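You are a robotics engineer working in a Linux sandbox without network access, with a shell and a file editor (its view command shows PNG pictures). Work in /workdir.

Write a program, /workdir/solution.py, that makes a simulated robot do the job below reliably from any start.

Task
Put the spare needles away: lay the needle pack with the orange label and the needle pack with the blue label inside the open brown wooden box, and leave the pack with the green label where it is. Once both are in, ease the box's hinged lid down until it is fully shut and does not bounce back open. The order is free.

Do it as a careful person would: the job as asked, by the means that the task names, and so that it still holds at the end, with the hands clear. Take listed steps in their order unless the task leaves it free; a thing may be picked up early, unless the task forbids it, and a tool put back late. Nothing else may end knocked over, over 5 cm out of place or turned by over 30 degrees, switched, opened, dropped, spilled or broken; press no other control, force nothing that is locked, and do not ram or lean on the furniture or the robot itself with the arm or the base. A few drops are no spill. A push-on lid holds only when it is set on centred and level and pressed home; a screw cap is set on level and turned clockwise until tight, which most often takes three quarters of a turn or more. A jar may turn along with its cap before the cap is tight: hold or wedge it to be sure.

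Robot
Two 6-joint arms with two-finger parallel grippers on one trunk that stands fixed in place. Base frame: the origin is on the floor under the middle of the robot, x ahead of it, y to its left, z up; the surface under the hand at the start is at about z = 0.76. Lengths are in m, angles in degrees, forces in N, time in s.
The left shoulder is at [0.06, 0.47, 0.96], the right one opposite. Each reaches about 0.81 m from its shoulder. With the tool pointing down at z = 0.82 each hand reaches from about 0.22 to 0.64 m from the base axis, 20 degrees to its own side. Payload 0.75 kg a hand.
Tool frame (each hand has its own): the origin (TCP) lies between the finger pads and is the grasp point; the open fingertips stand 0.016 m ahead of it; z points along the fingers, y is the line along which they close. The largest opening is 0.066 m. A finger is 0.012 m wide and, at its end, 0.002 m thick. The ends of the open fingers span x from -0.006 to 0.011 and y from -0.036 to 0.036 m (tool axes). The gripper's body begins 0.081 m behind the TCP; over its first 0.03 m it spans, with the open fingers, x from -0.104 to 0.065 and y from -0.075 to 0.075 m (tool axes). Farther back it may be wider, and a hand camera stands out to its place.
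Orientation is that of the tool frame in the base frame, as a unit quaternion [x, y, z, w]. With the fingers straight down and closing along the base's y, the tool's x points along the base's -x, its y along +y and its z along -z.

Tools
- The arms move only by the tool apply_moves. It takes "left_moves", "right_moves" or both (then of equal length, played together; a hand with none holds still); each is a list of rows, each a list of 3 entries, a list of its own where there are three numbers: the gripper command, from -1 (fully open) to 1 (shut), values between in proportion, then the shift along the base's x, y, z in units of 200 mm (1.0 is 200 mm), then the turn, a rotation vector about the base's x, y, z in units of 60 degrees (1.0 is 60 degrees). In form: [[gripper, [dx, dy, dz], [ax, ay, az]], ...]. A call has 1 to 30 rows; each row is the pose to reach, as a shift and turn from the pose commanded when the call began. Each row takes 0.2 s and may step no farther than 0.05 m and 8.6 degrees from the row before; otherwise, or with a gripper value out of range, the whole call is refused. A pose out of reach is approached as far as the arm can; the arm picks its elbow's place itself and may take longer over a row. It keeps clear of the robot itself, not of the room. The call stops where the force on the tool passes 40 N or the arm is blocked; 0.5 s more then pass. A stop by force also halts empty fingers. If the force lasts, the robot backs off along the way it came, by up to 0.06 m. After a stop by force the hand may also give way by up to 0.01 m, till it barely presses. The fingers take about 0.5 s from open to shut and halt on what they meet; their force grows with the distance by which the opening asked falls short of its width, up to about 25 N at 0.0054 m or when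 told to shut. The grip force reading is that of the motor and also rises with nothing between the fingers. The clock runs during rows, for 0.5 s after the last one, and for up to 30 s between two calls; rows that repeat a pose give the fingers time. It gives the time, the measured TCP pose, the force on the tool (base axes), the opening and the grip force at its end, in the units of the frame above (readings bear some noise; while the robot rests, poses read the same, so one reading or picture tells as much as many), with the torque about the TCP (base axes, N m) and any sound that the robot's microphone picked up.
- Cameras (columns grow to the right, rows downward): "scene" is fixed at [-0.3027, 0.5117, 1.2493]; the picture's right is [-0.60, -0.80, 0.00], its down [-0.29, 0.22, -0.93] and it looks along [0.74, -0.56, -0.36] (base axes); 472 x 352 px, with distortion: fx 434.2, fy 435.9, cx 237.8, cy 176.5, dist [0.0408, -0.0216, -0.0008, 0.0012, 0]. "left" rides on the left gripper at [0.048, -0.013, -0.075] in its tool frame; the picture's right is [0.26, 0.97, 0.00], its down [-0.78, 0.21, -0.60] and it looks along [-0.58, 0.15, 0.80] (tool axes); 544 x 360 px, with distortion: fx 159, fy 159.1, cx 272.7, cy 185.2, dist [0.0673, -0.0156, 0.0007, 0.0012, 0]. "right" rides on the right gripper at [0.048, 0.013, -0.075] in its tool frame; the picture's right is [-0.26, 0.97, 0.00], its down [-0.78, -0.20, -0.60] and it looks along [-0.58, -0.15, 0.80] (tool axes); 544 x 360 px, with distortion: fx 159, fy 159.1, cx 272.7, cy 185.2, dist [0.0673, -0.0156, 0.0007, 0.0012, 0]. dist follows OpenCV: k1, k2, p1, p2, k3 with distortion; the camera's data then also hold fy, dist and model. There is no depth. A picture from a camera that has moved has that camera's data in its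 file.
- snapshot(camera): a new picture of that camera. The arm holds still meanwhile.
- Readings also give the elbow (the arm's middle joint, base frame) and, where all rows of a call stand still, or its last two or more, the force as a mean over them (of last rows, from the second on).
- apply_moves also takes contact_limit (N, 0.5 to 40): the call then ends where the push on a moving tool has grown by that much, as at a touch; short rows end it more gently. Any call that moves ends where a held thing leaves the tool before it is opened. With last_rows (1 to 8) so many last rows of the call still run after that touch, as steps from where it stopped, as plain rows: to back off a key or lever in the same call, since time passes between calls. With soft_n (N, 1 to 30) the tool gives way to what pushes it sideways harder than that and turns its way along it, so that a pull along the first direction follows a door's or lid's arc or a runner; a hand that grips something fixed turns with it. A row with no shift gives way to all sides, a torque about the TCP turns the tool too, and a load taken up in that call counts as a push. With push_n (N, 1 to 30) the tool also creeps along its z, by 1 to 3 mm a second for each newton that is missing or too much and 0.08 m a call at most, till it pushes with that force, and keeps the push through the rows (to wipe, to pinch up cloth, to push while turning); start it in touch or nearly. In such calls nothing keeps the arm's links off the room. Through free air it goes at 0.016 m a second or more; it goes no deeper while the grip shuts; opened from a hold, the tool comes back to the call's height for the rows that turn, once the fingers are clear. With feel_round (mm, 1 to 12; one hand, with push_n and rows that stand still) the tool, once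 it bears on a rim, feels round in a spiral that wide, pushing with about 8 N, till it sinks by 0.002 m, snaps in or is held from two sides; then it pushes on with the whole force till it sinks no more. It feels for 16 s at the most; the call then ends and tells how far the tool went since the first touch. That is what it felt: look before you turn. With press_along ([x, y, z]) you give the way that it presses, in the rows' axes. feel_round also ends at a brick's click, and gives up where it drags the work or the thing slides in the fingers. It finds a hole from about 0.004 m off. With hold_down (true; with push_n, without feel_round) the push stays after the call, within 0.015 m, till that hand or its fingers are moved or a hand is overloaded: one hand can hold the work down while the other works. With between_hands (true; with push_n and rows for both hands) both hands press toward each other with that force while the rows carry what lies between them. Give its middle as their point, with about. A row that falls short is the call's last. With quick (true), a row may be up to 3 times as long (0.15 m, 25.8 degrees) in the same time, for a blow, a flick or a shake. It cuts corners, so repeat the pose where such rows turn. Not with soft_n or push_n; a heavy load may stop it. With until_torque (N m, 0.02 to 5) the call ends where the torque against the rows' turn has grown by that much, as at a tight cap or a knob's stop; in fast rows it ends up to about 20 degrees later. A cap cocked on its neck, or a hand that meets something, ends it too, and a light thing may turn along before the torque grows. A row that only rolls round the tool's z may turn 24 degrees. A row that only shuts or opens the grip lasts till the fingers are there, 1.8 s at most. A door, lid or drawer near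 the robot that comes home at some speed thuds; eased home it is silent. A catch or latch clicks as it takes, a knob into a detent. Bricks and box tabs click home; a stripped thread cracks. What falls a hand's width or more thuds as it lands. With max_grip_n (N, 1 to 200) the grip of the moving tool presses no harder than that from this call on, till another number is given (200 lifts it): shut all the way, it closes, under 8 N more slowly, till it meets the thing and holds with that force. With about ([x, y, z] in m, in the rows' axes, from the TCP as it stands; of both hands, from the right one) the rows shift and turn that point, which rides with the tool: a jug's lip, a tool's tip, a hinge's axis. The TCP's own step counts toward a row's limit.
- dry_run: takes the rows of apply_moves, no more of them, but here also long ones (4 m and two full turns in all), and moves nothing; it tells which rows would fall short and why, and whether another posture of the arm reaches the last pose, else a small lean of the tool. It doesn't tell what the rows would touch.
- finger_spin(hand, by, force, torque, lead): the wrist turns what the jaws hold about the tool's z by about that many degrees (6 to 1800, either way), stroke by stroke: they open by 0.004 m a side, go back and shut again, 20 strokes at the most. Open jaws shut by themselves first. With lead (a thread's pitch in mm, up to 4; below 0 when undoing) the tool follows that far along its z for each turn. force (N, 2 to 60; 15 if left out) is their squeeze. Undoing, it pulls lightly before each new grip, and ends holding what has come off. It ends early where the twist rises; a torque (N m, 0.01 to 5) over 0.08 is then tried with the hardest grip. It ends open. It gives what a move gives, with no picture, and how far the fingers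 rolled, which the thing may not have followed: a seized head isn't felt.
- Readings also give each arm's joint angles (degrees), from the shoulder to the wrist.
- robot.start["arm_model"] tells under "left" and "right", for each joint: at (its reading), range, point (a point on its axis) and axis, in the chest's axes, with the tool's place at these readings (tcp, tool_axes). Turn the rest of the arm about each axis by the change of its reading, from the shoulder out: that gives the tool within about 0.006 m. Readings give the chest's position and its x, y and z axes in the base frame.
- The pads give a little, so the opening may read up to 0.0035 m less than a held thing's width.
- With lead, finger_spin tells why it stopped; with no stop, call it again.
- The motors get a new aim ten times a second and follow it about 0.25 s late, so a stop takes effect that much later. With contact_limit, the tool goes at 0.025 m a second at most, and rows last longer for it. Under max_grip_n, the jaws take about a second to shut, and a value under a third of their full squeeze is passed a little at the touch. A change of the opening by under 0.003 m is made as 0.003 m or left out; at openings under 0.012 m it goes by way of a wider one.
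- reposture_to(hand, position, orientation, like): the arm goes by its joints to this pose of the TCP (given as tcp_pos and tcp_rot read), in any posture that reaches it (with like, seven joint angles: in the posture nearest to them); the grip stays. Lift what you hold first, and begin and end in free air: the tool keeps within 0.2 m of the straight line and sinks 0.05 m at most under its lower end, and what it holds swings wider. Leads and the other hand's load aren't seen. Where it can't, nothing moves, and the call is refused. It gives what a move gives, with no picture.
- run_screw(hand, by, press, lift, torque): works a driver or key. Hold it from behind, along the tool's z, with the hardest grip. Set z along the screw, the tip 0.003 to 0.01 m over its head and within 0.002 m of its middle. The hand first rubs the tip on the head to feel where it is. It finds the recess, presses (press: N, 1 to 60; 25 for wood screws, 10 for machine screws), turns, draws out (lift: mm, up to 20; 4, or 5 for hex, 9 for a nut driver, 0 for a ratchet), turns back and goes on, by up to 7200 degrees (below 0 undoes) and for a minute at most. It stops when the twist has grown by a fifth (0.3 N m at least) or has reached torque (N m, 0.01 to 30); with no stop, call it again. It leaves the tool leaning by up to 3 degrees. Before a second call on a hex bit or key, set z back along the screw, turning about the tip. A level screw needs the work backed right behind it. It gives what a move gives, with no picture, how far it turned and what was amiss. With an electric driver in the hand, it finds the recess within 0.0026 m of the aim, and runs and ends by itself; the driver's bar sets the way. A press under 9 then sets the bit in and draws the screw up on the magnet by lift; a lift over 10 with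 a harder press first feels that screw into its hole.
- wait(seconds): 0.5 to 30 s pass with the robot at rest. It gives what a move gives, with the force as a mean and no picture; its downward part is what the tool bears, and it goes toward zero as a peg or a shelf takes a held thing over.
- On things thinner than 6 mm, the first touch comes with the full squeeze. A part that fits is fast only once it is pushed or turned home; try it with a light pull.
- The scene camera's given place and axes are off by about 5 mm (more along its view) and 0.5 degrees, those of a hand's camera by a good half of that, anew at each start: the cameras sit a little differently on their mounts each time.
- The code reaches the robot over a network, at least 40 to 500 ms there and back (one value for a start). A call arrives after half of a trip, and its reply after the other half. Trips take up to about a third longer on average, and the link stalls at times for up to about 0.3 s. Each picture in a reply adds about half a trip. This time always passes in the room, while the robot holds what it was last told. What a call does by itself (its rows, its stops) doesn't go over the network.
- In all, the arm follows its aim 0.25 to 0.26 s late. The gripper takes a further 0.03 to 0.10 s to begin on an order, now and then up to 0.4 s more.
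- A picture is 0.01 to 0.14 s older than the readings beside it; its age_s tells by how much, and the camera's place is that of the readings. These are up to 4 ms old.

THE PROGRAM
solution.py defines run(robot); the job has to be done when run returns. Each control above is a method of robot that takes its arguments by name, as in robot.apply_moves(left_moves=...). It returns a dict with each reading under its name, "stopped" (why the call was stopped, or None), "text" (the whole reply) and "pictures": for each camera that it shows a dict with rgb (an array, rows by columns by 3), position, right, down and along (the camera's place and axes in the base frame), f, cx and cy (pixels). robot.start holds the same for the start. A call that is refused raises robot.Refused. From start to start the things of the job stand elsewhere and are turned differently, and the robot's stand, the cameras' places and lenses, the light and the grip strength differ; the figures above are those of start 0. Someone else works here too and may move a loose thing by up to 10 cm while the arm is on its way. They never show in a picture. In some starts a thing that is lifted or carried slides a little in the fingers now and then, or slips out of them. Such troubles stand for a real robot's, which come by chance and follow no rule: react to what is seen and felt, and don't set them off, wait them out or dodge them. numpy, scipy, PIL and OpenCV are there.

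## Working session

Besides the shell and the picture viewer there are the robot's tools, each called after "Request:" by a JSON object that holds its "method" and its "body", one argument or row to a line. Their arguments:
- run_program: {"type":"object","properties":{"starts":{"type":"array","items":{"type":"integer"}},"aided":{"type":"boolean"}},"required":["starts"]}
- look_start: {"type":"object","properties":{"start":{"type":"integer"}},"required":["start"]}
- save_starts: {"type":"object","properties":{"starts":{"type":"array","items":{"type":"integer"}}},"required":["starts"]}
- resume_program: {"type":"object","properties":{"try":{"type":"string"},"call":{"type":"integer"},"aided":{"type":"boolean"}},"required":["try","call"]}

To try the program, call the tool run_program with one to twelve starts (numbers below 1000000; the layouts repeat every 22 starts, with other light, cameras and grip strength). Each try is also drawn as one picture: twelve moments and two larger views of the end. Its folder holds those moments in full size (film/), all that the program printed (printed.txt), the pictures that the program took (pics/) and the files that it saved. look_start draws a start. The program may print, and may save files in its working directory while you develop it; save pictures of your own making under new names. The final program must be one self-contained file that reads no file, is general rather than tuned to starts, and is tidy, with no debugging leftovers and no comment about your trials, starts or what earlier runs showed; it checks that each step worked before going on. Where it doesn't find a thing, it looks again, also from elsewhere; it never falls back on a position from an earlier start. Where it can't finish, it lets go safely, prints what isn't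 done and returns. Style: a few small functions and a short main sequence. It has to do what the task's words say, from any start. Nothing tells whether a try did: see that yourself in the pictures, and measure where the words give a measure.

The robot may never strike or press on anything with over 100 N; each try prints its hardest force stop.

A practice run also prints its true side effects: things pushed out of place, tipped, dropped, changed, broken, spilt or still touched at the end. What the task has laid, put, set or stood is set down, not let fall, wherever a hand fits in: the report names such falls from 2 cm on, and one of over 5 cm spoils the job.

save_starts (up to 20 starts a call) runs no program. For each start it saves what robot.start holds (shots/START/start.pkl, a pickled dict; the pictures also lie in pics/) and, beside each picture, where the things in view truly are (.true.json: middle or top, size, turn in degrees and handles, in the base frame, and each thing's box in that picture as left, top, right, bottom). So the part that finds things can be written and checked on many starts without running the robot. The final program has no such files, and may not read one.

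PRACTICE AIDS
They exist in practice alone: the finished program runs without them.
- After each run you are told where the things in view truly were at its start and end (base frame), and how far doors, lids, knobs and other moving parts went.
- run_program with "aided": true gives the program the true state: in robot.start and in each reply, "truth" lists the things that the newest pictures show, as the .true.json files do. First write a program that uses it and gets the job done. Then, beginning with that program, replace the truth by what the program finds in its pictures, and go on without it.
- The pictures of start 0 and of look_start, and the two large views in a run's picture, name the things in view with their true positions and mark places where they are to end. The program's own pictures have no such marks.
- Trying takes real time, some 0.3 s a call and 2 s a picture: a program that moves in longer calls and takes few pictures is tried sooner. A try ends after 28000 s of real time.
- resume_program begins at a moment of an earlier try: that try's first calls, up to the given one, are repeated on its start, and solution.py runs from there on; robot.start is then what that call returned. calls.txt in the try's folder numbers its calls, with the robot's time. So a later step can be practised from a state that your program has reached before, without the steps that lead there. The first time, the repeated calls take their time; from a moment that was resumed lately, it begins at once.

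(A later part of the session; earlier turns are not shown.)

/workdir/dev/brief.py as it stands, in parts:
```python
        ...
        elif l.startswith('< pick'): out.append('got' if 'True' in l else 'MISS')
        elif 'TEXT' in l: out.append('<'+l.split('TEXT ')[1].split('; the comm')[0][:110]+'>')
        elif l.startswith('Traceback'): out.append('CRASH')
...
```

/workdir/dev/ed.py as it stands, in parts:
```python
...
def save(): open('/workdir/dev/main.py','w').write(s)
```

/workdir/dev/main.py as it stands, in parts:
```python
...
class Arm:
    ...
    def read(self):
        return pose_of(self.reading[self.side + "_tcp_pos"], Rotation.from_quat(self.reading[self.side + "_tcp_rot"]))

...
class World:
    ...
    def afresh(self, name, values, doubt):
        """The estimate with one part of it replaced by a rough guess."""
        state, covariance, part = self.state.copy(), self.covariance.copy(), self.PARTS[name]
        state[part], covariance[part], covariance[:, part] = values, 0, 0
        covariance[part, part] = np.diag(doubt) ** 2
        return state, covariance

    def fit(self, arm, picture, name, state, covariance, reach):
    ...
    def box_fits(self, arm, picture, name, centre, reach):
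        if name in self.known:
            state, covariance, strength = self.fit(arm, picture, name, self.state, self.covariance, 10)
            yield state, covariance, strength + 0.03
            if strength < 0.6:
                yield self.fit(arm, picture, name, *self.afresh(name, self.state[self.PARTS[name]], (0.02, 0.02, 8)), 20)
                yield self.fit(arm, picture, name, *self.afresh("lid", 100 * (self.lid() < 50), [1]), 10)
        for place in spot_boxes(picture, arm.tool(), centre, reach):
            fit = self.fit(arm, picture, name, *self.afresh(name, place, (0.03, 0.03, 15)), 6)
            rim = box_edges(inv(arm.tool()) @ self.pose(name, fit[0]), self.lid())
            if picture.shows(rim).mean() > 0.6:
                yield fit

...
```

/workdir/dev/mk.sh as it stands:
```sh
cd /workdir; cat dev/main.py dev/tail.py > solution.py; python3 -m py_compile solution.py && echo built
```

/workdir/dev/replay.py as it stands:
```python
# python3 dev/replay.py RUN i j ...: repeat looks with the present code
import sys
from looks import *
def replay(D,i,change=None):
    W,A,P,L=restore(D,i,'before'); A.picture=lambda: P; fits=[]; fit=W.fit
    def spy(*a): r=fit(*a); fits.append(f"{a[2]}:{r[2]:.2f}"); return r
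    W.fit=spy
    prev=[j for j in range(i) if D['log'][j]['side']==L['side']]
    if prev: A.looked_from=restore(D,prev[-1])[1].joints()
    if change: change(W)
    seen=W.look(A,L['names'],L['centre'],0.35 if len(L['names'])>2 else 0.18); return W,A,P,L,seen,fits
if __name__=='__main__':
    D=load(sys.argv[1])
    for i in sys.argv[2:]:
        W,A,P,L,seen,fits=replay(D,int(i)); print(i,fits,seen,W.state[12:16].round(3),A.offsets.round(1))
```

```bash
cd /workdir && export OMP_NUM_THREADS=1 OPENBLAS_NUM_THREADS=1 && python3 - <<'E'
import sys; sys.path.insert(0,'dev'); from ed import *
rep("""self.fit(arm, picture, name, *self.afresh(name, self.state[self.PARTS[name]], (0.02, 0.02, 8)), 20)""","""self.fit(arm, picture, name, self.state, 4 * self.covariance, 22)""")
save()
s=open('dev/brief.py').read()
s=s.replace("        elif 'TEXT' in l:","        elif l.startswith('< take_knob'): out.append('knob' if 'True' in l else 'NOKNOB')\n        elif l.startswith('< ease'): out.append('down' if 'True' in l else 'GOTAWAY')\n        elif 'TEXT' in l and 'click' in l: out.append('click')\n        elif 'TEXT' in l and 'left the tool' in l: out.append('<left>')\n        elif 'TEXT' in l and 'passed its limit' in l: out.append('<FORCE'+re.search(r'at (\\d+) N',l)[1]+'>')\n        elif 'TEXT' in l:")
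open('dev/brief.py','w').write(s)
E
python3 dev/replay.py 012_start0 13 14 16; bash dev/mk.sh
```

```text
13 ['box:0.71'] {'box'} [ 3.78000e-01  7.80000e-02 -1.94971e+02  9.94940e+01] [ 1.6  0.2 -0.5 -5.9 -0.1  2.4]
14 ['box:0.39', 'box:0.72', 'box:0.25'] {'box'} [ 3.79000e-01  7.80000e-02 -1.94769e+02  9.96430e+01] [ 1.6  0.3 -0.4 -5.2 -0.1  1.6]
16 ['box:0.40', 'box:0.73', 'box:0.25'] {'box'} [ 3.76000e-01  7.80000e-02 -1.94475e+02  9.97410e+01] [ 2.1 -0.3  0.1 -5.6 -0.9  2.6]
built
```

Request:
{"method": "run_program", "body": {
  "starts": [4,6,7,8,14,16,17,20]
}}

```text
start 4: the program ran to its end; ended at 63 s after 19 calls; force stops 0; side effects: none; picture: runs/013_start4/film.png
truly, at the start (base frame, m): needle pack middle [0.435, -0.225, 0.763], turned -109.0 degrees; needle box top [0.37, -0.072, 0.766], turned 22.0 degrees; needle pack middle [0.355, 0.162, 0.763], turned 149.0 degrees; needle box lid middle [0.344, -0.007, 0.864], turned to 100.0 degrees (shut 0.0, open 100.0); needle box middle [0.37, -0.072, 0.782], turned 22.0 degrees; woven swatch middle [0.59, 0.019, 0.761], its own corners [[0.524, 0.059, 0.761], [0.53, -0.026, 0.761], [0.655, -0.02, 0.761], [0.649, 0.064, 0.761]], 100% lying open; woven swatch middle [0.595, 0.134, 0.761], its own corners [[0.536, 0.183, 0.761], [0.529, 0.099, 0.761], [0.653, 0.085, 0.761], [0.66, 0.169, 0.761]], 100% lying open; needle pack middle [0.385, -0.326, 0.763], turned -90.0 degrees; jersey swatch middle [0.59, 0.244, 0.76], its own corners [[0.525, 0.285, 0.76], [0.529, 0.2, 0.76], [0.654, 0.203, 0.76], [0.65, 0.288, 0.76]], 100% lying open; tweezer leg middle [0.682, 0.088, 0.764], turned to -0.0 degrees (shut 0.0, open 5.0); tweezers middle [0.688, 0.08, 0.764], turned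 -90.0 degrees; fabric offcut middle [0.595, 0.322, 0.761], its own corners [[0.547, 0.332, 0.761], [0.551, 0.308, 0.761], [0.643, 0.313, 0.761], [0.638, 0.338, 0.761]], 100% lying open; lint brush middle [0.721, 0.118, 0.765], turned -85.0 degrees
truly, at the end (base frame, m): needle pack middle [0.435, -0.225, 0.763], turned -109.0 degrees; needle box top [0.37, -0.072, 0.766], turned 22.0 degrees; needle pack middle [0.355, 0.162, 0.763], turned 149.0 degrees; needle box lid middle [0.344, -0.007, 0.864], turned to 100.0 degrees (shut 0.0, open 100.0); needle pack middle [0.385, -0.326, 0.763], turned -90.0 degrees; fabric offcut middle [0.594, 0.361, 0.761], its own corners [[0.55, 0.383, 0.761], [0.548, 0.358, 0.761], [0.638, 0.34, 0.761], [0.64, 0.365, 0.761]], 100% lying open; yellow tension dial middle [0.74, -0.425, 1.026], turned to -0.0 degrees (shut -60.0, open 60.0); green tension dial middle [0.74, -0.399, 1.026], turned to -0.0 degrees (shut -60.0, open 60.0); blue tension dial middle [0.74, -0.451, 1.026], turned to -0.0 degrees (shut -60.0, open 60.0); red tension dial middle [0.74, -0.372, 1.026], turned to -0.0 degrees (shut -60.0, open 60.0); fabric offcut middle [0.595, 0.322, 0.761], its own corners [[0.547, 0.332, 0.761], [0.551, 0.308, 0.761], [0.643, 0.313, 0.761], [0.638, 0.338, 0.761]], 100% lying open; pedal middle [0.592, -0.6, 0.797], turned to -0.0 degrees (shut 0.0, open 12.0); front cover middle [0.667, -0.43, 0.786], turned to 90.0 degrees (shut 0.0, open 90.0); foot control middle [0.592, -0.6, 0.769], turned -90.0 degrees; jersey swatch middle [0.59, 0.244, 0.76], its own corners [[0.525, 0.285, 0.76], [0.529, 0.2, 0.76], [0.654, 0.203, 0.76], [0.65, 0.288, 0.76]], 100% lying open; needle box middle [0.37, -0.072, 0.782], turned 22.0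 degrees
truly, parts that move: needle box lid turns from 0 (shut) to 100 (open) degrees: 100 at the start, 100 to 100 on the way, 100 at the end; tweezer leg turns from 0 (shut) to 5 (open) degrees: -0 at the start, -0 to -0 on the way, -0 at the end; pedal turns from 0 (shut) to 12 (open) degrees: -0 at the start, -0 to -0 on the way, -0 at the end; yellow tension dial turns from -60 (shut) to 60 (open) degrees: -0 at the start, -0 to -0 on the way, -0 at the end; green tension dial turns from -60 (shut) to 60 (open) degrees: -0 at the start, -0 to -0 on the way, -0 at the end; blue tension dial turns from -60 (shut) to 60 (open) degrees: -0 at the start, -0 to -0 on the way, -0 at the end; red tension dial turns from -60 (shut) to 60 (open) degrees: -0 at the start, -0 to -0 on the way, -0 at the end; front cover turns from 0 (shut) to 90 (open) degrees: 90 at the start, 90 to 90 on the way, 90 at the end
Not done: the orange pack could not be brought into the box

start 6: the program ran to its end; ended at 232 s after 86 calls; force stops 0; side effects: none; picture: runs/013_start6/film.png
truly, at the start (base frame, m): needle pack middle [0.439, -0.217, 0.763], turned 146.0 degrees; needle box top [0.34, -0.053, 0.766], turned -147.0 degrees; needle pack middle [0.384, 0.222, 0.763], turned 30.0 degrees; needle box lid middle [0.379, -0.112, 0.864], turned to 100.0 degrees (shut 0.0, open 100.0); needle box middle [0.34, -0.053, 0.782], turned -147.0 degrees; woven swatch middle [0.54, 0.219, 0.761], its own corners [[0.474, 0.259, 0.761], [0.48, 0.174, 0.761], [0.605, 0.18, 0.761], [0.599, 0.264, 0.761]], 100% lying open; needle pack middle [0.335, -0.316, 0.763], turned -90.0 degrees; red tension dial middle [0.691, -0.172, 1.026], turned to -0.0 degrees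 (shut -60.0, open 60.0); green tension dial middle [0.691, -0.198, 1.026], turned to -0.0 degrees (shut -60.0, open 60.0); yellow tension dial middle [0.691, -0.225, 1.026], turned to -0.0 degrees (shut -60.0, open 60.0); blue tension dial middle [0.691, -0.251, 1.026], turned to -0.0 degrees (shut -60.0, open 60.0); needle air button middle [0.696, -0.04, 0.983], slid to -0.0 (shut 0.0, open 0.003); woven swatch middle [0.545, 0.334, 0.761], its own corners [[0.486, 0.383, 0.761], [0.479, 0.299, 0.761], [0.603, 0.285, 0.761], [0.61, 0.369, 0.761]], 100% lying open; front cover middle [0.617, -0.23, 0.786], turned to 90.0 degrees (shut 0.0, open 90.0); tweezer leg middle [0.632, 0.288, 0.764], turned to -0.0 degrees (shut 0.0, open 5.0); pedal middle [0.542, -0.4, 0.797], turned to -0.0 degrees (shut 0.0, open 12.0)
truly, at the end (base frame, m): needle pack middle [0.31, -0.074, 0.769], turned -148.0 degrees; needle box top [0.34, -0.053, 0.766], turned -147.0 degrees; needle pack middle [0.384, 0.222, 0.763], turned 30.0 degrees; needle box lid middle [0.379, -0.112, 0.864], turned to 100.0 degrees (shut 0.0, open 100.0); needle pack middle [0.335, -0.316, 0.763], turned -90.0 degrees; pedal middle [0.542, -0.4, 0.797], turned to -0.0 degrees (shut 0.0, open 12.0); foot control middle [0.542, -0.4, 0.769], turned -90.0 degrees; serger plug middle [0.535, -0.585, 0.801], turned -90.0 degrees; jersey swatch middle [0.54, 0.444, 0.76], its own corners [[0.475, 0.485, 0.76], [0.479, 0.4, 0.76], [0.604, 0.404, 0.76], [0.6, 0.488, 0.76]], 100% lying open; woven swatch middle [0.545, 0.334, 0.761], its own corners [[0.486, 0.383, 0.761], [0.479, 0.299, 0.761], [0.603, 0.285, 0.761], [0.61, 0.369, 0.761]], 100% lying open; fabric offcut middle [0.545, 0.522, 0.761], its own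 corners [[0.497, 0.532, 0.761], [0.501, 0.508, 0.761], [0.593, 0.513, 0.761], [0.588, 0.538, 0.761]], 100% lying open; fabric offcut middle [0.544, 0.561, 0.761], its own corners [[0.5, 0.583, 0.761], [0.498, 0.559, 0.761], [0.588, 0.541, 0.761], [0.59, 0.565, 0.761]], 100% lying open; blue tension dial middle [0.691, -0.251, 1.026], turned to -0.0 degrees (shut -60.0, open 60.0); yellow tension dial middle [0.691, -0.225, 1.026], turned to -0.0 degrees (shut -60.0, open 60.0); woven swatch middle [0.54, 0.219, 0.761], its own corners [[0.474, 0.259, 0.761], [0.48, 0.174, 0.761], [0.605, 0.18, 0.761], [0.599, 0.264, 0.761]], 100% lying open; green tension dial middle [0.691, -0.198, 1.026], turned to -0.0 degrees (shut -60.0, open 60.0)
truly, parts that move: needle box lid turns from 0 (shut) to 100 (open) degrees: 100 at the start, 100 to 100 on the way, 100 at the end; red tension dial turns from -60 (shut) to 60 (open) degrees: -0 at the start, -0 to -0 on the way, -0 at the end; green tension dial turns from -60 (shut) to 60 (open) degrees: -0 at the start, -0 to -0 on the way, -0 at the end; yellow tension dial turns from -60 (shut) to 60 (open) degrees: -0 at the start, -0 to -0 on the way, -0 at the end; blue tension dial turns from -60 (shut) to 60 (open) degrees: -0 at the start, -0 to -0 on the way, -0 at the end; needle air button slides from 0 (shut) to 3 (open) mm: -0 at the start, -0 to -0 on the way, -0 at the end; front cover turns from 0 (shut) to 90 (open) degrees: 90 at the start, 90 to 90 on the way, 90 at the end; tweezer leg turns from 0 (shut) to 5 (open) degrees: -0 at the start, -0 to -0 on the way, -0 at the end
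Not done: the orange pack was not found

start 7: the program ran to its end; ended at 267 s after 101 calls; force stops 0; side effects: none; picture: runs/013_start7/film.png
truly, at the start (base frame, m): needle pack middle [0.473, -0.202, 0.763], turned 55.0 degrees; needle box top [0.32, -0.03, 0.766], turned -110.0 degrees; needle pack middle [0.48, 0.18, 0.763], turned -153.0 degrees; needle box lid middle [0.387, -0.054, 0.864], turned to 100.0 degrees (shut 0.0, open 100.0); needle box middle [0.32, -0.03, 0.782], turned -110.0 degrees; needle pack middle [0.385, -0.275, 0.763], turned -90.0 degrees; woven swatch middle [0.59, 0.019, 0.761], its own corners [[0.524, 0.059, 0.761], [0.53, -0.026, 0.761], [0.655, -0.02, 0.761], [0.649, 0.064, 0.761]], 100% lying open; needle air button middle [0.746, -0.24, 0.983], slid to -0.0 (shut 0.0, open 0.003); woven swatch middle [0.595, 0.134, 0.761], its own corners [[0.536, 0.183, 0.761], [0.529, 0.099, 0.761], [0.653, 0.085, 0.761], [0.66, 0.169, 0.761]], 100% lying open
truly, at the end (base frame, m): needle pack middle [0.3, -0.06, 0.769], turned -108.0 degrees; needle box top [0.309, -0.034, 0.766], turned -108.0 degrees; needle pack middle [0.319, -0.006, 0.769], turned 72.0 degrees; needle box lid middle [0.305, -0.033, 0.81], turned to -0.0 degrees (shut 0.0, open 100.0); needle pack middle [0.385, -0.275, 0.763], turned -90.0 degrees; fabric offcut middle [0.594, 0.361, 0.761], its own corners [[0.55, 0.383, 0.761], [0.548, 0.359, 0.761], [0.638, 0.341, 0.761], [0.64, 0.365, 0.761]], 100% lying open; yellow tension dial middle [0.741, -0.425, 1.026], turned to -0.0 degrees (shut -60.0, open 60.0); green tension dial middle [0.741, -0.398, 1.026], turned to -0.0 degrees (shut -60.0, open 60.0); pedal middle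 [0.592, -0.6, 0.797], turned to -0.0 degrees (shut 0.0, open 12.0); blue tension dial middle [0.741, -0.451, 1.026], turned to -0.0 degrees (shut -60.0, open 60.0); red tension dial middle [0.741, -0.372, 1.026], turned to -0.0 degrees (shut -60.0, open 60.0); fabric offcut middle [0.595, 0.322, 0.761], its own corners [[0.547, 0.332, 0.761], [0.551, 0.308, 0.761], [0.643, 0.313, 0.761], [0.638, 0.338, 0.761]], 100% lying open; foot control middle [0.592, -0.6, 0.769], turned -90.0 degrees; front cover middle [0.667, -0.43, 0.786], turned to 90.0 degrees (shut 0.0, open 90.0); jersey swatch middle [0.59, 0.244, 0.76], its own corners [[0.525, 0.285, 0.76], [0.529, 0.2, 0.76], [0.654, 0.204, 0.76], [0.65, 0.288, 0.76]], 100% lying open
truly, parts that move: needle box lid turns from 0 (shut) to 100 (open) degrees: 100 at the start, -0 to 100 on the way, -0 at the end; needle air button slides from 0 (shut) to 3 (open) mm: -0 at the start, -0 to -0 on the way, -0 at the end; pedal turns from 0 (shut) to 12 (open) degrees: -0 at the start, -0 to -0 on the way, -0 at the end; yellow tension dial turns from -60 (shut) to 60 (open) degrees: -0 at the start, -0 to -0 on the way, -0 at the end; green tension dial turns from -60 (shut) to 60 (open) degrees: -0 at the start, -0 to -0 on the way, -0 at the end; blue tension dial turns from -60 (shut) to 60 (open) degrees: -0 at the start, -0 to -0 on the way, -0 at the end; red tension dial turns from -60 (shut) to 60 (open) degrees: -0 at the start, -0 to -0 on the way, -0 at the end; front cover turns from 0 (shut) to 90 (open) degrees: 90 at the start, 90 to 90 on the way, 90 at the end

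start 8: the program ran to its end; ended at 301 s after 114 calls; force stops 0; side effects: none; picture: runs/013_start8/film.png
truly, at the start (base frame, m): needle pack middle [0.423, -0.165, 0.763], turned 52.0 degrees; needle box top [0.381, -0.001, 0.766], turned -22.0 degrees; needle pack middle [0.316, 0.288, 0.763], turned -80.0 degrees; needle box lid middle [0.407, 0.065, 0.864], turned to 100.0 degrees (shut 0.0, open 100.0); needle box middle [0.381, -0.001, 0.782], turned -22.0 degrees; needle pack middle [0.385, -0.326, 0.763], turned -90.0 degrees
truly, at the end (base frame, m): needle box top [0.373, -0.017, 0.766], turned -21.0 degrees; needle box lid middle [0.372, -0.021, 0.81], turned to -0.0 degrees (shut 0.0, open 100.0); needle pack middle [0.385, -0.326, 0.763], turned -90.0 degrees; pedal middle [0.592, -0.4, 0.797], turned to -0.0 degrees (shut 0.0, open 12.0); foot control middle [0.592, -0.4, 0.769], turned -90.0 degrees; serger plug middle [0.585, -0.585, 0.801], turned -90.0 degrees; jersey swatch middle [0.59, 0.444, 0.76], its own corners [[0.525, 0.485, 0.76], [0.529, 0.4, 0.76], [0.654, 0.404, 0.76], [0.65, 0.488, 0.76]], 100% lying open; woven swatch middle [0.595, 0.334, 0.761], its own corners [[0.536, 0.383, 0.761], [0.529, 0.299, 0.761], [0.653, 0.285, 0.761], [0.66, 0.369, 0.761]], 100% lying open; fabric offcut middle [0.595, 0.522, 0.761], its own corners [[0.547, 0.532, 0.761], [0.551, 0.508, 0.761], [0.643, 0.513, 0.761], [0.638, 0.538, 0.761]], 100% lying open; fabric offcut middle [0.594, 0.561, 0.761], its own corners [[0.55, 0.583, 0.761], [0.548, 0.559, 0.761], [0.638, 0.541, 0.761], [0.64, 0.565, 0.761]], 100% lying open; woven swatch middle [0.59, 0.219, 0.761], its own corners [[0.524, 0.259, 0.761],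 [0.53, 0.174, 0.761], [0.655, 0.18, 0.761], [0.649, 0.264, 0.761]], 100% lying open; blue tension dial middle [0.741, -0.251, 1.026], turned to -0.0 degrees (shut -60.0, open 60.0)
truly, parts that move: needle box lid turns from 0 (shut) to 100 (open) degrees: 100 at the start, -0 to 100 on the way, -0 at the end; pedal turns from 0 (shut) to 12 (open) degrees: -0 at the start, -0 to -0 on the way, -0 at the end; blue tension dial turns from -60 (shut) to 60 (open) degrees: -0 at the start, -0 to -0 on the way, -0 at the end; front cover turns from 0 (shut) to 90 (open) degrees: 90 at the start, 90 to 90 on the way, 90 at the end; red tension dial turns from -60 (shut) to 60 (open) degrees: -0 at the start, -0 to -0 on the way, -0 at the end; green tension dial turns from -60 (shut) to 60 (open) degrees: -0 at the start, -0 to -0 on the way, -0 at the end; yellow tension dial turns from -60 (shut) to 60 (open) degrees: -0 at the start, -0 to -0 on the way, -0 at the end; foot lever turns from -8 (shut) to 36 (open) degrees: -0 at the start, -0 to -0 on the way, -0 at the end

start 14: the program ran to its end; ended at 162 s after 58 calls; force stops 0; side effects: none; picture: runs/013_start14/film.png
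truly, at the start (base frame, m): needle pack middle [0.26, -0.214, 0.763], turned 169.0 degrees; needle box top [0.407, -0.11, 0.766], turned 78.0 degrees; needle pack middle [0.433, 0.195, 0.763], turned 0.0 degrees; needle box lid middle [0.338, -0.095, 0.864], turned to 100.0 degrees (shut 0.0, open 100.0); needle box middle [0.407, -0.11, 0.782], turned 78.0 degrees; woven swatch middle [0.54, 0.169, 0.761], its own corners [[0.474, 0.209, 0.761], [0.48, 0.124, 0.761], [0.605, 0.13, 0.761], [0.599, 0.214, 0.761]], 100% lying open; needle pack middle [0.335, -0.356, 0.763], turned -90.0 degrees; green tension dial middle [0.691, -0.249, 1.026], turned to -0.0 degrees (shut -60.0, open 60.0); red tension dial middle [0.691, -0.222, 1.026], turned to -0.0 degrees (shut -60.0, open 60.0); yellow tension dial middle [0.691, -0.275, 1.026], turned to -0.0 degrees (shut -60.0, open 60.0); blue tension dial middle [0.69, -0.301, 1.026], turned to -0.0 degrees (shut -60.0, open 60.0); needle air button middle [0.696, -0.09, 0.983], slid to -0.0 (shut 0.0, open 0.003); woven swatch middle [0.545, 0.284, 0.761], its own corners [[0.486, 0.333, 0.761], [0.479, 0.249, 0.761], [0.603, 0.235, 0.761], [0.61, 0.319, 0.761]], 100% lying open; tweezer leg middle [0.632, 0.238, 0.764], turned to -0.0 degrees (shut 0.0, open 5.0); needle bar middle [0.721, -0.138, 0.927], slid to 0.0 (shut 0.0, open 0.025); pedal middle [0.542, -0.45, 0.797], turned to -0.0 degrees (shut 0.0, open 12.0)
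truly, at the end (base frame, m): needle pack middle [0.399, -0.139, 0.769], turned -102.0 degrees; needle box top [0.407, -0.11, 0.766], turned 78.0 degrees; needle pack middle [0.454, 0.034, 0.763], turned -6.0 degrees; needle box lid middle [0.338, -0.095, 0.864], turned to 100.0 degrees (shut 0.0, open 100.0); needle pack middle [0.335, -0.356, 0.763], turned -90.0 degrees; pedal middle [0.542, -0.45, 0.797], turned to -0.0 degrees (shut 0.0, open 12.0); foot control middle [0.542, -0.45, 0.769], turned -90.0 degrees; jersey swatch middle [0.54, 0.394, 0.76], its own corners [[0.475, 0.435, 0.76], [0.479, 0.35, 0.76], [0.604, 0.353, 0.76], [0.6, 0.438, 0.76]], 100% lying open; fabric offcut middle [0.545, 0.472, 0.761], its own corners [[0.497, 0.482, 0.761], [0.501, 0.458, 0.761], [0.593, 0.463, 0.761], [0.588, 0.488, 0.761]], 100% lying open; fabric offcut middle [0.544, 0.511, 0.761], its own corners [[0.5, 0.533, 0.761], [0.498, 0.508, 0.761], [0.589, 0.49, 0.761], [0.59, 0.515, 0.761]], 100% lying open; blue tension dial middle [0.69, -0.301, 1.026], turned to -0.0 degrees (shut -60.0, open 60.0); serger plug middle [0.535, -0.635, 0.801], turned -90.0 degrees; woven swatch middle [0.545, 0.284, 0.761], its own corners [[0.486, 0.333, 0.761], [0.479, 0.249, 0.761], [0.603, 0.235, 0.761], [0.61, 0.319, 0.761]], 100% lying open; yellow tension dial middle [0.691, -0.275, 1.026], turned to -0.0 degrees (shut -60.0, open 60.0); green tension dial middle [0.691, -0.249, 1.026], turned to -0.0 degrees (shut -60.0, open 60.0); red tension dial middle [0.691, -0.222, 1.026], turned to -0.0 degrees (shut -60.0, open 60.0)
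truly, parts that move: needle box lid turns from 0 (shut) to 100 (open) degrees: 100 at the start, 100 to 100 on the way, 100 at the end; green tension dial turns from -60 (shut) to 60 (open) degrees: -0 at the start, -0 to -0 on the way, -0 at the end; red tension dial turns from -60 (shut) to 60 (open) degrees: -0 at the start, -0 to -0 on the way, -0 at the end; yellow tension dial turns from -60 (shut) to 60 (open) degrees: -0 at the start, -0 to -0 on the way, -0 at the end; blue tension dial turns from -60 (shut) to 60 (open) degrees: -0 at the start, -0 to -0 on the way, -0 at the end; needle air button slides from 0 (shut) to 3 (open) mm: -0 at the start, -0 to -0 on the way, -0 at the end; tweezer leg turns from 0 (shut) to 5 (open) degrees: -0 at the start, -0 to -0 on the way, -0 at the end; needle bar slides from 0 (shut) to 25 (open) mm: 0 at the start, 0 to 0 on the way, 0 at the end
Not done: the blue pack could not be brought into the box

start 16: the program ran to its end; ended at 316 s after 129 calls; force stops 0; side effects: none; picture: runs/013_start16/film.png
truly, at the start (base frame, m): needle pack middle [0.428, -0.166, 0.763], turned -46.0 degrees; needle box top [0.286, 0.167, 0.766], turned -150.0 degrees; needle pack middle [0.249, 0.319, 0.763], turned 133.0 degrees; needle box lid middle [0.321, 0.106, 0.864], turned to 100.0 degrees (shut 0.0, open 100.0); pedal middle [0.542, -0.4, 0.797], turned to -0.0 degrees (shut 0.0, open 12.0); serger plug middle [0.535, -0.585, 0.801], turned -90.0 degrees; foot control middle [0.542, -0.4, 0.769], turned -90.0 degrees; needle box middle [0.286, 0.167, 0.782], turned -150.0 degrees; needle pack middle [0.335, -0.23, 0.763], turned -90.0 degrees; woven swatch middle [0.545, 0.334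, 0.761], its own corners [[0.486, 0.383, 0.761], [0.479, 0.299, 0.761], [0.603, 0.285, 0.761], [0.61, 0.369, 0.761]], 100% lying open; jersey swatch middle [0.54, 0.444, 0.76], its own corners [[0.475, 0.485, 0.76], [0.479, 0.4, 0.76], [0.604, 0.404, 0.76], [0.6, 0.488, 0.76]], 100% lying open; woven swatch middle [0.54, 0.219, 0.761], its own corners [[0.474, 0.259, 0.761], [0.48, 0.174, 0.761], [0.605, 0.18, 0.761], [0.599, 0.264, 0.761]], 100% lying open; fabric offcut middle [0.545, 0.522, 0.761], its own corners [[0.497, 0.532, 0.761], [0.501, 0.508, 0.761], [0.593, 0.513, 0.761], [0.588, 0.538, 0.761]], 100% lying open; foot lever middle [0.762, -0.32, 0.933], turned to -0.0 degrees (shut -8.0, open 36.0); front cover middle [0.617, -0.23, 0.786], turned to 90.0 degrees (shut 0.0, open 90.0); fabric offcut middle [0.544, 0.561, 0.761], its own corners [[0.5, 0.583, 0.761], [0.498, 0.559, 0.761], [0.588, 0.541, 0.761], [0.59, 0.565, 0.761]], 100% lying open
truly, at the end (base frame, m): needle pack middle [0.31, 0.183, 0.769], turned 30.0 degrees; needle box top [0.287, 0.167, 0.766], turned -150.0 degrees; needle pack middle [0.252, 0.149, 0.769], turned -165.0 degrees; needle box lid middle [0.322, 0.106, 0.864], turned to 100.0 degrees (shut 0.0, open 100.0); pedal middle [0.542, -0.4, 0.797], turned to -0.0 degrees (shut 0.0, open 12.0); needle box middle [0.287, 0.167, 0.782], turned -150.0 degrees; needle pack middle [0.335, -0.23, 0.763], turned -90.0 degrees; jersey swatch middle [0.54, 0.444, 0.76], its own corners [[0.475, 0.485, 0.76], [0.479, 0.4, 0.76], [0.604, 0.404, 0.76], [0.6, 0.488, 0.76]], 100% lying open; woven swatch middle [0.545, 0.334, 0.761], its own corners [[0.486, 0.383, 0.761], [0.479, 0.299, 0.761], [0.603, 0.285, 0.761], [0.61, 0.369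, 0.761]], 100% lying open; foot control middle [0.542, -0.4, 0.769], turned -90.0 degrees; serger plug middle [0.535, -0.585, 0.801], turned -90.0 degrees; fabric offcut middle [0.544, 0.561, 0.761], its own corners [[0.5, 0.583, 0.761], [0.498, 0.559, 0.761], [0.588, 0.541, 0.761], [0.59, 0.565, 0.761]], 100% lying open; woven swatch middle [0.54, 0.219, 0.761], its own corners [[0.474, 0.259, 0.761], [0.48, 0.174, 0.761], [0.605, 0.18, 0.761], [0.599, 0.264, 0.761]], 100% lying open; blue tension dial middle [0.691, -0.251, 1.026], turned to -0.0 degrees (shut -60.0, open 60.0); tailors chalk middle [0.653, 0.435, 0.763], turned -90.0 degrees; tweezer leg middle [0.632, 0.288, 0.764], turned to -0.0 degrees (shut 0.0, open 5.0)
truly, parts that move: needle box lid turns from 0 (shut) to 100 (open) degrees: 100 at the start, 100 to 100 on the way, 100 at the end; pedal turns from 0 (shut) to 12 (open) degrees: -0 at the start, -0 to -0 on the way, -0 at the end; foot lever turns from -8 (shut) to 36 (open) degrees: -0 at the start, -0 to -0 on the way, -0 at the end; front cover turns from 0 (shut) to 90 (open) degrees: 90 at the start, 90 to 90 on the way, 90 at the end; tweezer leg turns from 0 (shut) to 5 (open) degrees: -0 at the start, -0 to -0 on the way, -0 at the end; needle air button slides from 0 (shut) to 3 (open) mm: -0 at the start, -0 to -0 on the way, -0 at the end; threading lever turns from 0 (shut) to 80 (open) degrees: -0 at the start, -0 to -0 on the way, -0 at the end; feed dog slides from -3 (shut) to 3 (open) mm: 0 at the start, 0 to 0 on the way, 0 at the end
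Not done: the blue pack was not found

start 17: the program ran to its end; ended at 173 s after 71 calls; force stops 0; side effects: none; picture: runs/013_start17/film.png
truly, at the start (base frame, m): needle pack middle [0.329, -0.12, 0.763], turned 146.0 degrees; needle box top [0.365, 0.113, 0.766], turned 88.0 degrees; needle pack middle [0.414, 0.34, 0.763], turned -24.0 degrees; needle box lid middle [0.294, 0.115, 0.864], turned to 100.0 degrees (shut 0.0, open 100.0); needle box middle [0.365, 0.113, 0.782], turned 88.0 degrees; needle pack middle [0.385, -0.295, 0.763], turned -90.0 degrees; needle air button middle [0.746, -0.04, 0.983], slid to -0.0 (shut 0.0, open 0.003); woven swatch middle [0.59, 0.219, 0.761], its own corners [[0.524, 0.259, 0.761], [0.53, 0.174, 0.761], [0.655, 0.18, 0.761], [0.649, 0.264, 0.761]], 100% lying open; red tension dial middle [0.741, -0.172, 1.026], turned to -0.0 degrees (shut -60.0, open 60.0); green tension dial middle [0.741, -0.198, 1.026], turned to -0.0 degrees (shut -60.0, open 60.0); needle bar middle [0.771, -0.088, 0.927], slid to 0.0 (shut 0.0, open 0.025); front cover middle [0.667, -0.23, 0.786], turned to 90.0 degrees (shut 0.0, open 90.0); yellow tension dial middle [0.741, -0.225, 1.026], turned to -0.0 degrees (shut -60.0, open 60.0); feed dog middle [0.77, -0.085, 0.869], slid to 0.0 (shut -0.003, open 0.003); woven swatch middle [0.595, 0.334, 0.761], its own corners [[0.536, 0.383, 0.761], [0.529, 0.299, 0.761], [0.653, 0.285, 0.761], [0.66, 0.369, 0.761]], 100% lying open
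truly, at the end (base frame, m): needle box top [0.383, 0.12, 0.766], turned 89.0 degrees; needle box lid middle [0.387, 0.12, 0.81], turned to -0.0 degrees (shut 0.0, open 100.0); needle pack middle [0.385, -0.295, 0.763], turned -90.0 degrees; pedal middle [0.592, -0.4, 0.797], turned to -0.0 degrees (shut 0.0, open 12.0); jersey swatch middle [0.59, 0.444, 0.76], its own corners [[0.525, 0.485, 0.76], [0.529, 0.4, 0.76], [0.654, 0.404, 0.76], [0.65, 0.488, 0.76]], 100% lying open; foot control middle [0.592, -0.4, 0.769], turned -90.0 degrees; serger plug middle [0.585, -0.585, 0.801], turned -90.0 degrees; fabric offcut middle [0.595, 0.522, 0.761], its own corners [[0.547, 0.532, 0.761], [0.551, 0.508, 0.761], [0.643, 0.513, 0.761], [0.638, 0.538, 0.761]], 100% lying open; woven swatch middle [0.595, 0.334, 0.761], its own corners [[0.536, 0.383, 0.761], [0.529, 0.299, 0.761], [0.653, 0.285, 0.761], [0.66, 0.369, 0.761]], 100% lying open; fabric offcut middle [0.594, 0.561, 0.761], its own corners [[0.55, 0.583, 0.761], [0.548, 0.559, 0.761], [0.638, 0.541, 0.761], [0.64, 0.565, 0.761]], 100% lying open; needle box middle [0.383, 0.12, 0.782], turned 89.0 degrees; woven swatch middle [0.59, 0.219, 0.761], its own corners [[0.524, 0.259, 0.761], [0.53, 0.174, 0.761], [0.655, 0.18, 0.761], [0.649, 0.264, 0.761]], 100% lying open; blue tension dial middle [0.741, -0.251, 1.026], turned to -0.0 degrees (shut -60.0, open 60.0)
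truly, parts that move: needle box lid turns from 0 (shut) to 100 (open) degrees: 100 at the start, -0 to 100 on the way, -0 at the end; needle air button slides from 0 (shut) to 3 (open) mm: -0 at the start, -0 to -0 on the way, -0 at the end; red tension dial turns from -60 (shut) to 60 (open) degrees: -0 at the start, -0 to -0 on the way, -0 at the end; green tension dial turns from -60 (shut) to 60 (open) degrees: -0 at the start, -0 to -0 on the way, -0 at the end; needle bar slides from 0 (shut) to 25 (open) mm: 0 at the start, 0 to 0 on the way, 0 at the end; front cover turns from 0 (shut) to 90 (open) degrees: 90 at the start, 90 to 90 on the way, 90 at the end; yellow tension dial turns from -60 (shut) to 60 (open) degrees: -0 at the start, -0 to -0 on the way, -0 at the end; feed dog slides from -3 (shut) to 3 (open) mm: 0 at the start, 0 to 0 on the way, 0 at the end

start 20: the program ran to its end; ended at 224 s after 86 calls; force stops 0; side effects: none; picture: runs/013_start20/film.png
truly, at the start (base frame, m): needle pack middle [0.372, -0.075, 0.763], turned 149.0 degrees; needle box top [0.371, 0.099, 0.766], turned 95.0 degrees; needle pack middle [0.339, 0.379, 0.763], turned 17.0 degrees; needle box lid middle [0.301, 0.093, 0.864], turned to 100.0 degrees (shut 0.0, open 100.0); needle box middle [0.371, 0.099, 0.782], turned 95.0 degrees; needle pack middle [0.296, -0.2, 0.763], turned -90.0 degrees; woven swatch middle [0.545, 0.334, 0.761], its own corners [[0.486, 0.383, 0.761], [0.479, 0.299, 0.761], [0.603, 0.285, 0.761], [0.61, 0.369, 0.761]], 100% lying open; woven swatch middle [0.54, 0.219, 0.761], its own corners [[0.474, 0.259, 0.761], [0.48, 0.174, 0.761], [0.605, 0.18, 0.761], [0.599, 0.264, 0.761]], 100% lying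 open; needle air button middle [0.696, -0.04, 0.983], slid to -0.0 (shut 0.0, open 0.003); jersey swatch middle [0.54, 0.444, 0.76], its own corners [[0.475, 0.485, 0.76], [0.479, 0.4, 0.76], [0.604, 0.403, 0.76], [0.6, 0.488, 0.76]], 100% lying open; tweezer leg middle [0.632, 0.288, 0.764], turned to -0.0 degrees (shut 0.0, open 5.0); tweezers middle [0.638, 0.28, 0.764], turned -90.0 degrees; red tension dial middle [0.691, -0.172, 1.026], turned to -0.0 degrees (shut -60.0, open 60.0); fabric offcut middle [0.545, 0.522, 0.761], its own corners [[0.497, 0.532, 0.761], [0.501, 0.508, 0.761], [0.593, 0.513, 0.761], [0.588, 0.538, 0.761]], 100% lying open; needle bar middle [0.721, -0.088, 0.927], slid to 0.0 (shut 0.0, open 0.025); green tension dial middle [0.691, -0.199, 1.026], turned to -0.0 degrees (shut -60.0, open 60.0)
truly, at the end (base frame, m): needle pack middle [0.352, 0.074, 0.769], turned 16.0 degrees; needle box top [0.367, 0.096, 0.766], turned 92.0 degrees; needle pack middle [0.339, 0.379, 0.763], turned 17.0 degrees; needle box lid middle [0.296, 0.092, 0.864], turned to 100.0 degrees (shut 0.0, open 100.0); pedal middle [0.542, -0.4, 0.797], turned to -0.0 degrees (shut 0.0, open 12.0); needle pack middle [0.296, -0.2, 0.763], turned -90.0 degrees; foot control middle [0.542, -0.4, 0.769], turned -90.0 degrees; jersey swatch middle [0.54, 0.444, 0.76], its own corners [[0.475, 0.485, 0.76], [0.479, 0.4, 0.76], [0.604, 0.403, 0.76], [0.6, 0.488, 0.76]], 100% lying open; serger plug middle [0.535, -0.585, 0.801], turned -90.0 degrees; woven swatch middle [0.545, 0.334, 0.761], its own corners [[0.486, 0.383, 0.761], [0.479, 0.299, 0.761], [0.603, 0.285, 0.761], [0.61, 0.369, 0.761]], 100% lying open; fabric offcut middle [0.544, 0.561, 0.761],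 its own corners [[0.5, 0.583, 0.761], [0.498, 0.558, 0.761], [0.589, 0.54, 0.761], [0.59, 0.565, 0.761]], 100% lying open; woven swatch middle [0.54, 0.219, 0.761], its own corners [[0.474, 0.259, 0.761], [0.48, 0.174, 0.761], [0.605, 0.18, 0.761], [0.599, 0.264, 0.761]], 100% lying open; needle box middle [0.367, 0.096, 0.782], turned 92.0 degrees; blue tension dial middle [0.691, -0.251, 1.026], turned to -0.0 degrees (shut -60.0, open 60.0); tailors chalk middle [0.653, 0.435, 0.763], turned -90.0 degrees; tweezer leg middle [0.632, 0.288, 0.764], turned to -0.0 degrees (shut 0.0, open 5.0)
truly, parts that move: needle box lid turns from 0 (shut) to 100 (open) degrees: 100 at the start, 100 to 100 on the way, 100 at the end; needle air button slides from 0 (shut) to 3 (open) mm: -0 at the start, -0 to -0 on the way, -0 at the end; tweezer leg turns from 0 (shut) to 5 (open) degrees: -0 at the start, -0 to -0 on the way, -0 at the end; red tension dial turns from -60 (shut) to 60 (open) degrees: -0 at the start, -0 to -0 on the way, -0 at the end; needle bar slides from 0 (shut) to 25 (open) mm: 0 at the start, 0 to 0 on the way, 0 at the end; green tension dial turns from -60 (shut) to 60 (open) degrees: -0 at the start, -0 to -0 on the way, -0 at the end; pedal turns from 0 (shut) to 12 (open) degrees: -0 at the start, -0 to -0 on the way, -0 at the end; blue tension dial turns from -60 (shut) to 60 (open) degrees: -0 at the start, -0 to -0 on the way, -0 at the end
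Not done: the orange pack was not found
```

```bash
cd /workdir && python3 dev/brief.py 013; grep LOOK runs/013_start4/log.txt | cut -c1-330
```

```text
013_start4 f 0l:b 1r:X 2r:bXg 
   ORANGE f 3l:bX 4r:bX 5r:Xgo 6r:Xgo Not done: the orange pack could not be brought into the box
013_start6 f 0l:b 1r:Xgo 2r:bXg 
   ORANGE f 3r:Xgo [r] 4r:Xo 5r:o got 6r:X laid f 7r:bXg 8r:X 9r:X 10l:bX 11r:Xg 12r: 13l:b 14r:g 15l:b 16l:bX 17r:Xg 18r:g 19l: 20r: 21l: 22l:bX 23r:X 24r:g 25l:bX 26r:g 27l: Not done: the orange pack was not found
013_start7 f 0l:b 1r:Xg 2r:X 
   ORANGE f 3l:bX 4r:Xg 5r:go 6r:Xgo [r] 7r:o 8r:o got 9r:X laid f 10r:Xo 
   BLUE f 11l:bX [l] 12l:bX 13l:b got 14l:X laid f 15l:bXgo 
   LID f 16r:bXgo right [0,30,40,0] 17r:X 18r:X knob down click f 19r:X 
013_start8 f 0l:bo 1r:go 2r:go 3l: 4r: 5l:b 6l:bX 7l:bXg 
   ORANGE f 8r:Xgo [r] 9r:Xo 10r:Xo got 11r:X laid f 12r:Xgo 
   BLUE f 13l:bX [l] 14l:b 15l:b got 16l:X laid f 17l:X 18l:X 19l:X 20l:X 21r:bX 22r:bXgo 
   LID f 23r:bXgo left [0,0,60,20] 24l:X 25l:X knob <left> down click f 26l:Xg 
013_start14 f 0l:b 1r:Xgo 2r:bXgo 
   ORANGE f 3r:Xo [r] 4r:Xo 5r:Xo got 6r:X laid f 7r:Xgo 
   BLUE f 8l:bXo [l RELAY] 9l:b 10l:b got laid f 11l:bX Not done: the blue pack could not be brought into the box
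013_start16 f 0l:bXo 
   ORANGE f 1r:Xgo [r RELAY] 2r:o 3r:o got laid f 4r:Xgo [l] 5l:Xo 6l:Xo got 7l:X laid f 8l:bXo 
   BLUE f 9l:bX [l] 10l:bX 11l:bX got 12l:X laid f 13l:X 14l:X 15l:X 16l:X 17r:Xg 18r: 19l: 20r:g 21l: 22l:X 23r:Xg 24r:g 25l: 26r: 27l: 28l:X 29r:g 30r: 31l:X 32r: 33l: Not done: the blue pack was not found
013_start17 f 0l:Xo 
   ORANGE f 1r:Xo [l cross] 2l:Xo 3l:Xo got 4l:X laid f 5l:bXo 
   BLUE f 6l:bXo [l] 7l:b 8l:b got 9l:X laid f 10l:bXo 
   LID f 11l:bXo left [0,0,40,0] 12l:X 13l:X knob down click f 14l:X 
013_start20 f 0l:bXo 1l:bXo 
   ORANGE f 2r:Xgo [r] 3r:Xo 4r:Xo got 5r:X laid f 6l:bX 7l:bX 8l:X 9l:bX 10r:Xg 11r: 12l:bX 13r:g 14l:X 15l:bX 16r:Xg 17r:g 18l:b 19r: 20l:b 21l:bX 22r:Xg 23r: 24l:X 25r: 26l:bX Not done: the orange pack was not found
  LOOK#0 left box:0.35 box:0.31 blue:0.80 seen=['blue'] blue=[0.355, 0.165, 147.019] lid=100.0 off=[0.1, 0.2, 0.3, -0.6, -0.1, -0.2] cpu=2.3
  LOOK#1 right box:0.52 box:0.40 seen=['box'] box=[0.374, -0.049, 18.648] lid=100.1 off=[-0.4, -0.3, -0.5, 6.3, -3.0, 0.7] cpu=1.7
  LOOK#2 right box:0.61 box:0.61 box:0.50 blue:0.78 green:0.76 seen=['blue', 'box', 'green'] blue=[0.354, 0.171, 149.639] box=[0.366, -0.066, 21.517] green=[0.379, -0.321, 270.246] lid=100.4 off=[-0.3, -0.9, 0.4, 4.7, -1.0, -1.7] cpu=2.6
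  LOOK#3 left box:0.71 box:0.32 box:0.35 blue:0.78 seen=['blue', 'box'] blue=[0.367, 0.159, 149.885] box=[0.376, -0.077, 20.543] lid=100.5 off=[1.6, -1.3, 1.4, -1.8, -2.4, -0.8] cpu=2.5
  LOOK#4 right box:0.48 box:0.48 box:0.58 box:0.40 box:0.48 blue:0.76 seen=['blue', 'box'] blue=[0.368, 0.127, 147.611] box=[0.375, -0.076, 19.645] lid=1.2 off=[-2.0, -2.4, 3.3, 3.4, -0.9, -0.8] cpu=2.5
  LOOK#5 right box:0.58 box:0.58 box:0.62 orange:0.83 green:0.92 seen=['box', 'green', 'orange'] box=[0.373, -0.076, 18.84] green=[0.377, -0.328, 266.103] orange=[0.431, -0.231, 246.198] lid=100.0 off=[-1.5, -2.9, 3.9, 4.2, -2.1, -0.2] cpu=2.2
  LOOK#6 right box:0.59 box:0.59 box:0.76 box:0.59 box:0.59 orange:0.86 green:0.83 seen=['box', 'green', 'orange'] box=[0.372, -0.078, 19.039] green=[0.389, -0.345, 266.94] orange=[0.445, -0.248, 247.704] lid=-2.2 off=[-2.1, -3.4, 4.1, 2.4, -3.1, 0.0] cpu=2.2
```

```bash
cd /workdir && export OMP_NUM_THREADS=1 OPENBLAS_NUM_THREADS=1 && python3 dev/looks.py 013_start4 1 2 3 4 5 6 @013_start6 7 8 9 @013_start16 13 14 15 c=3
```

```text
(no output)
```

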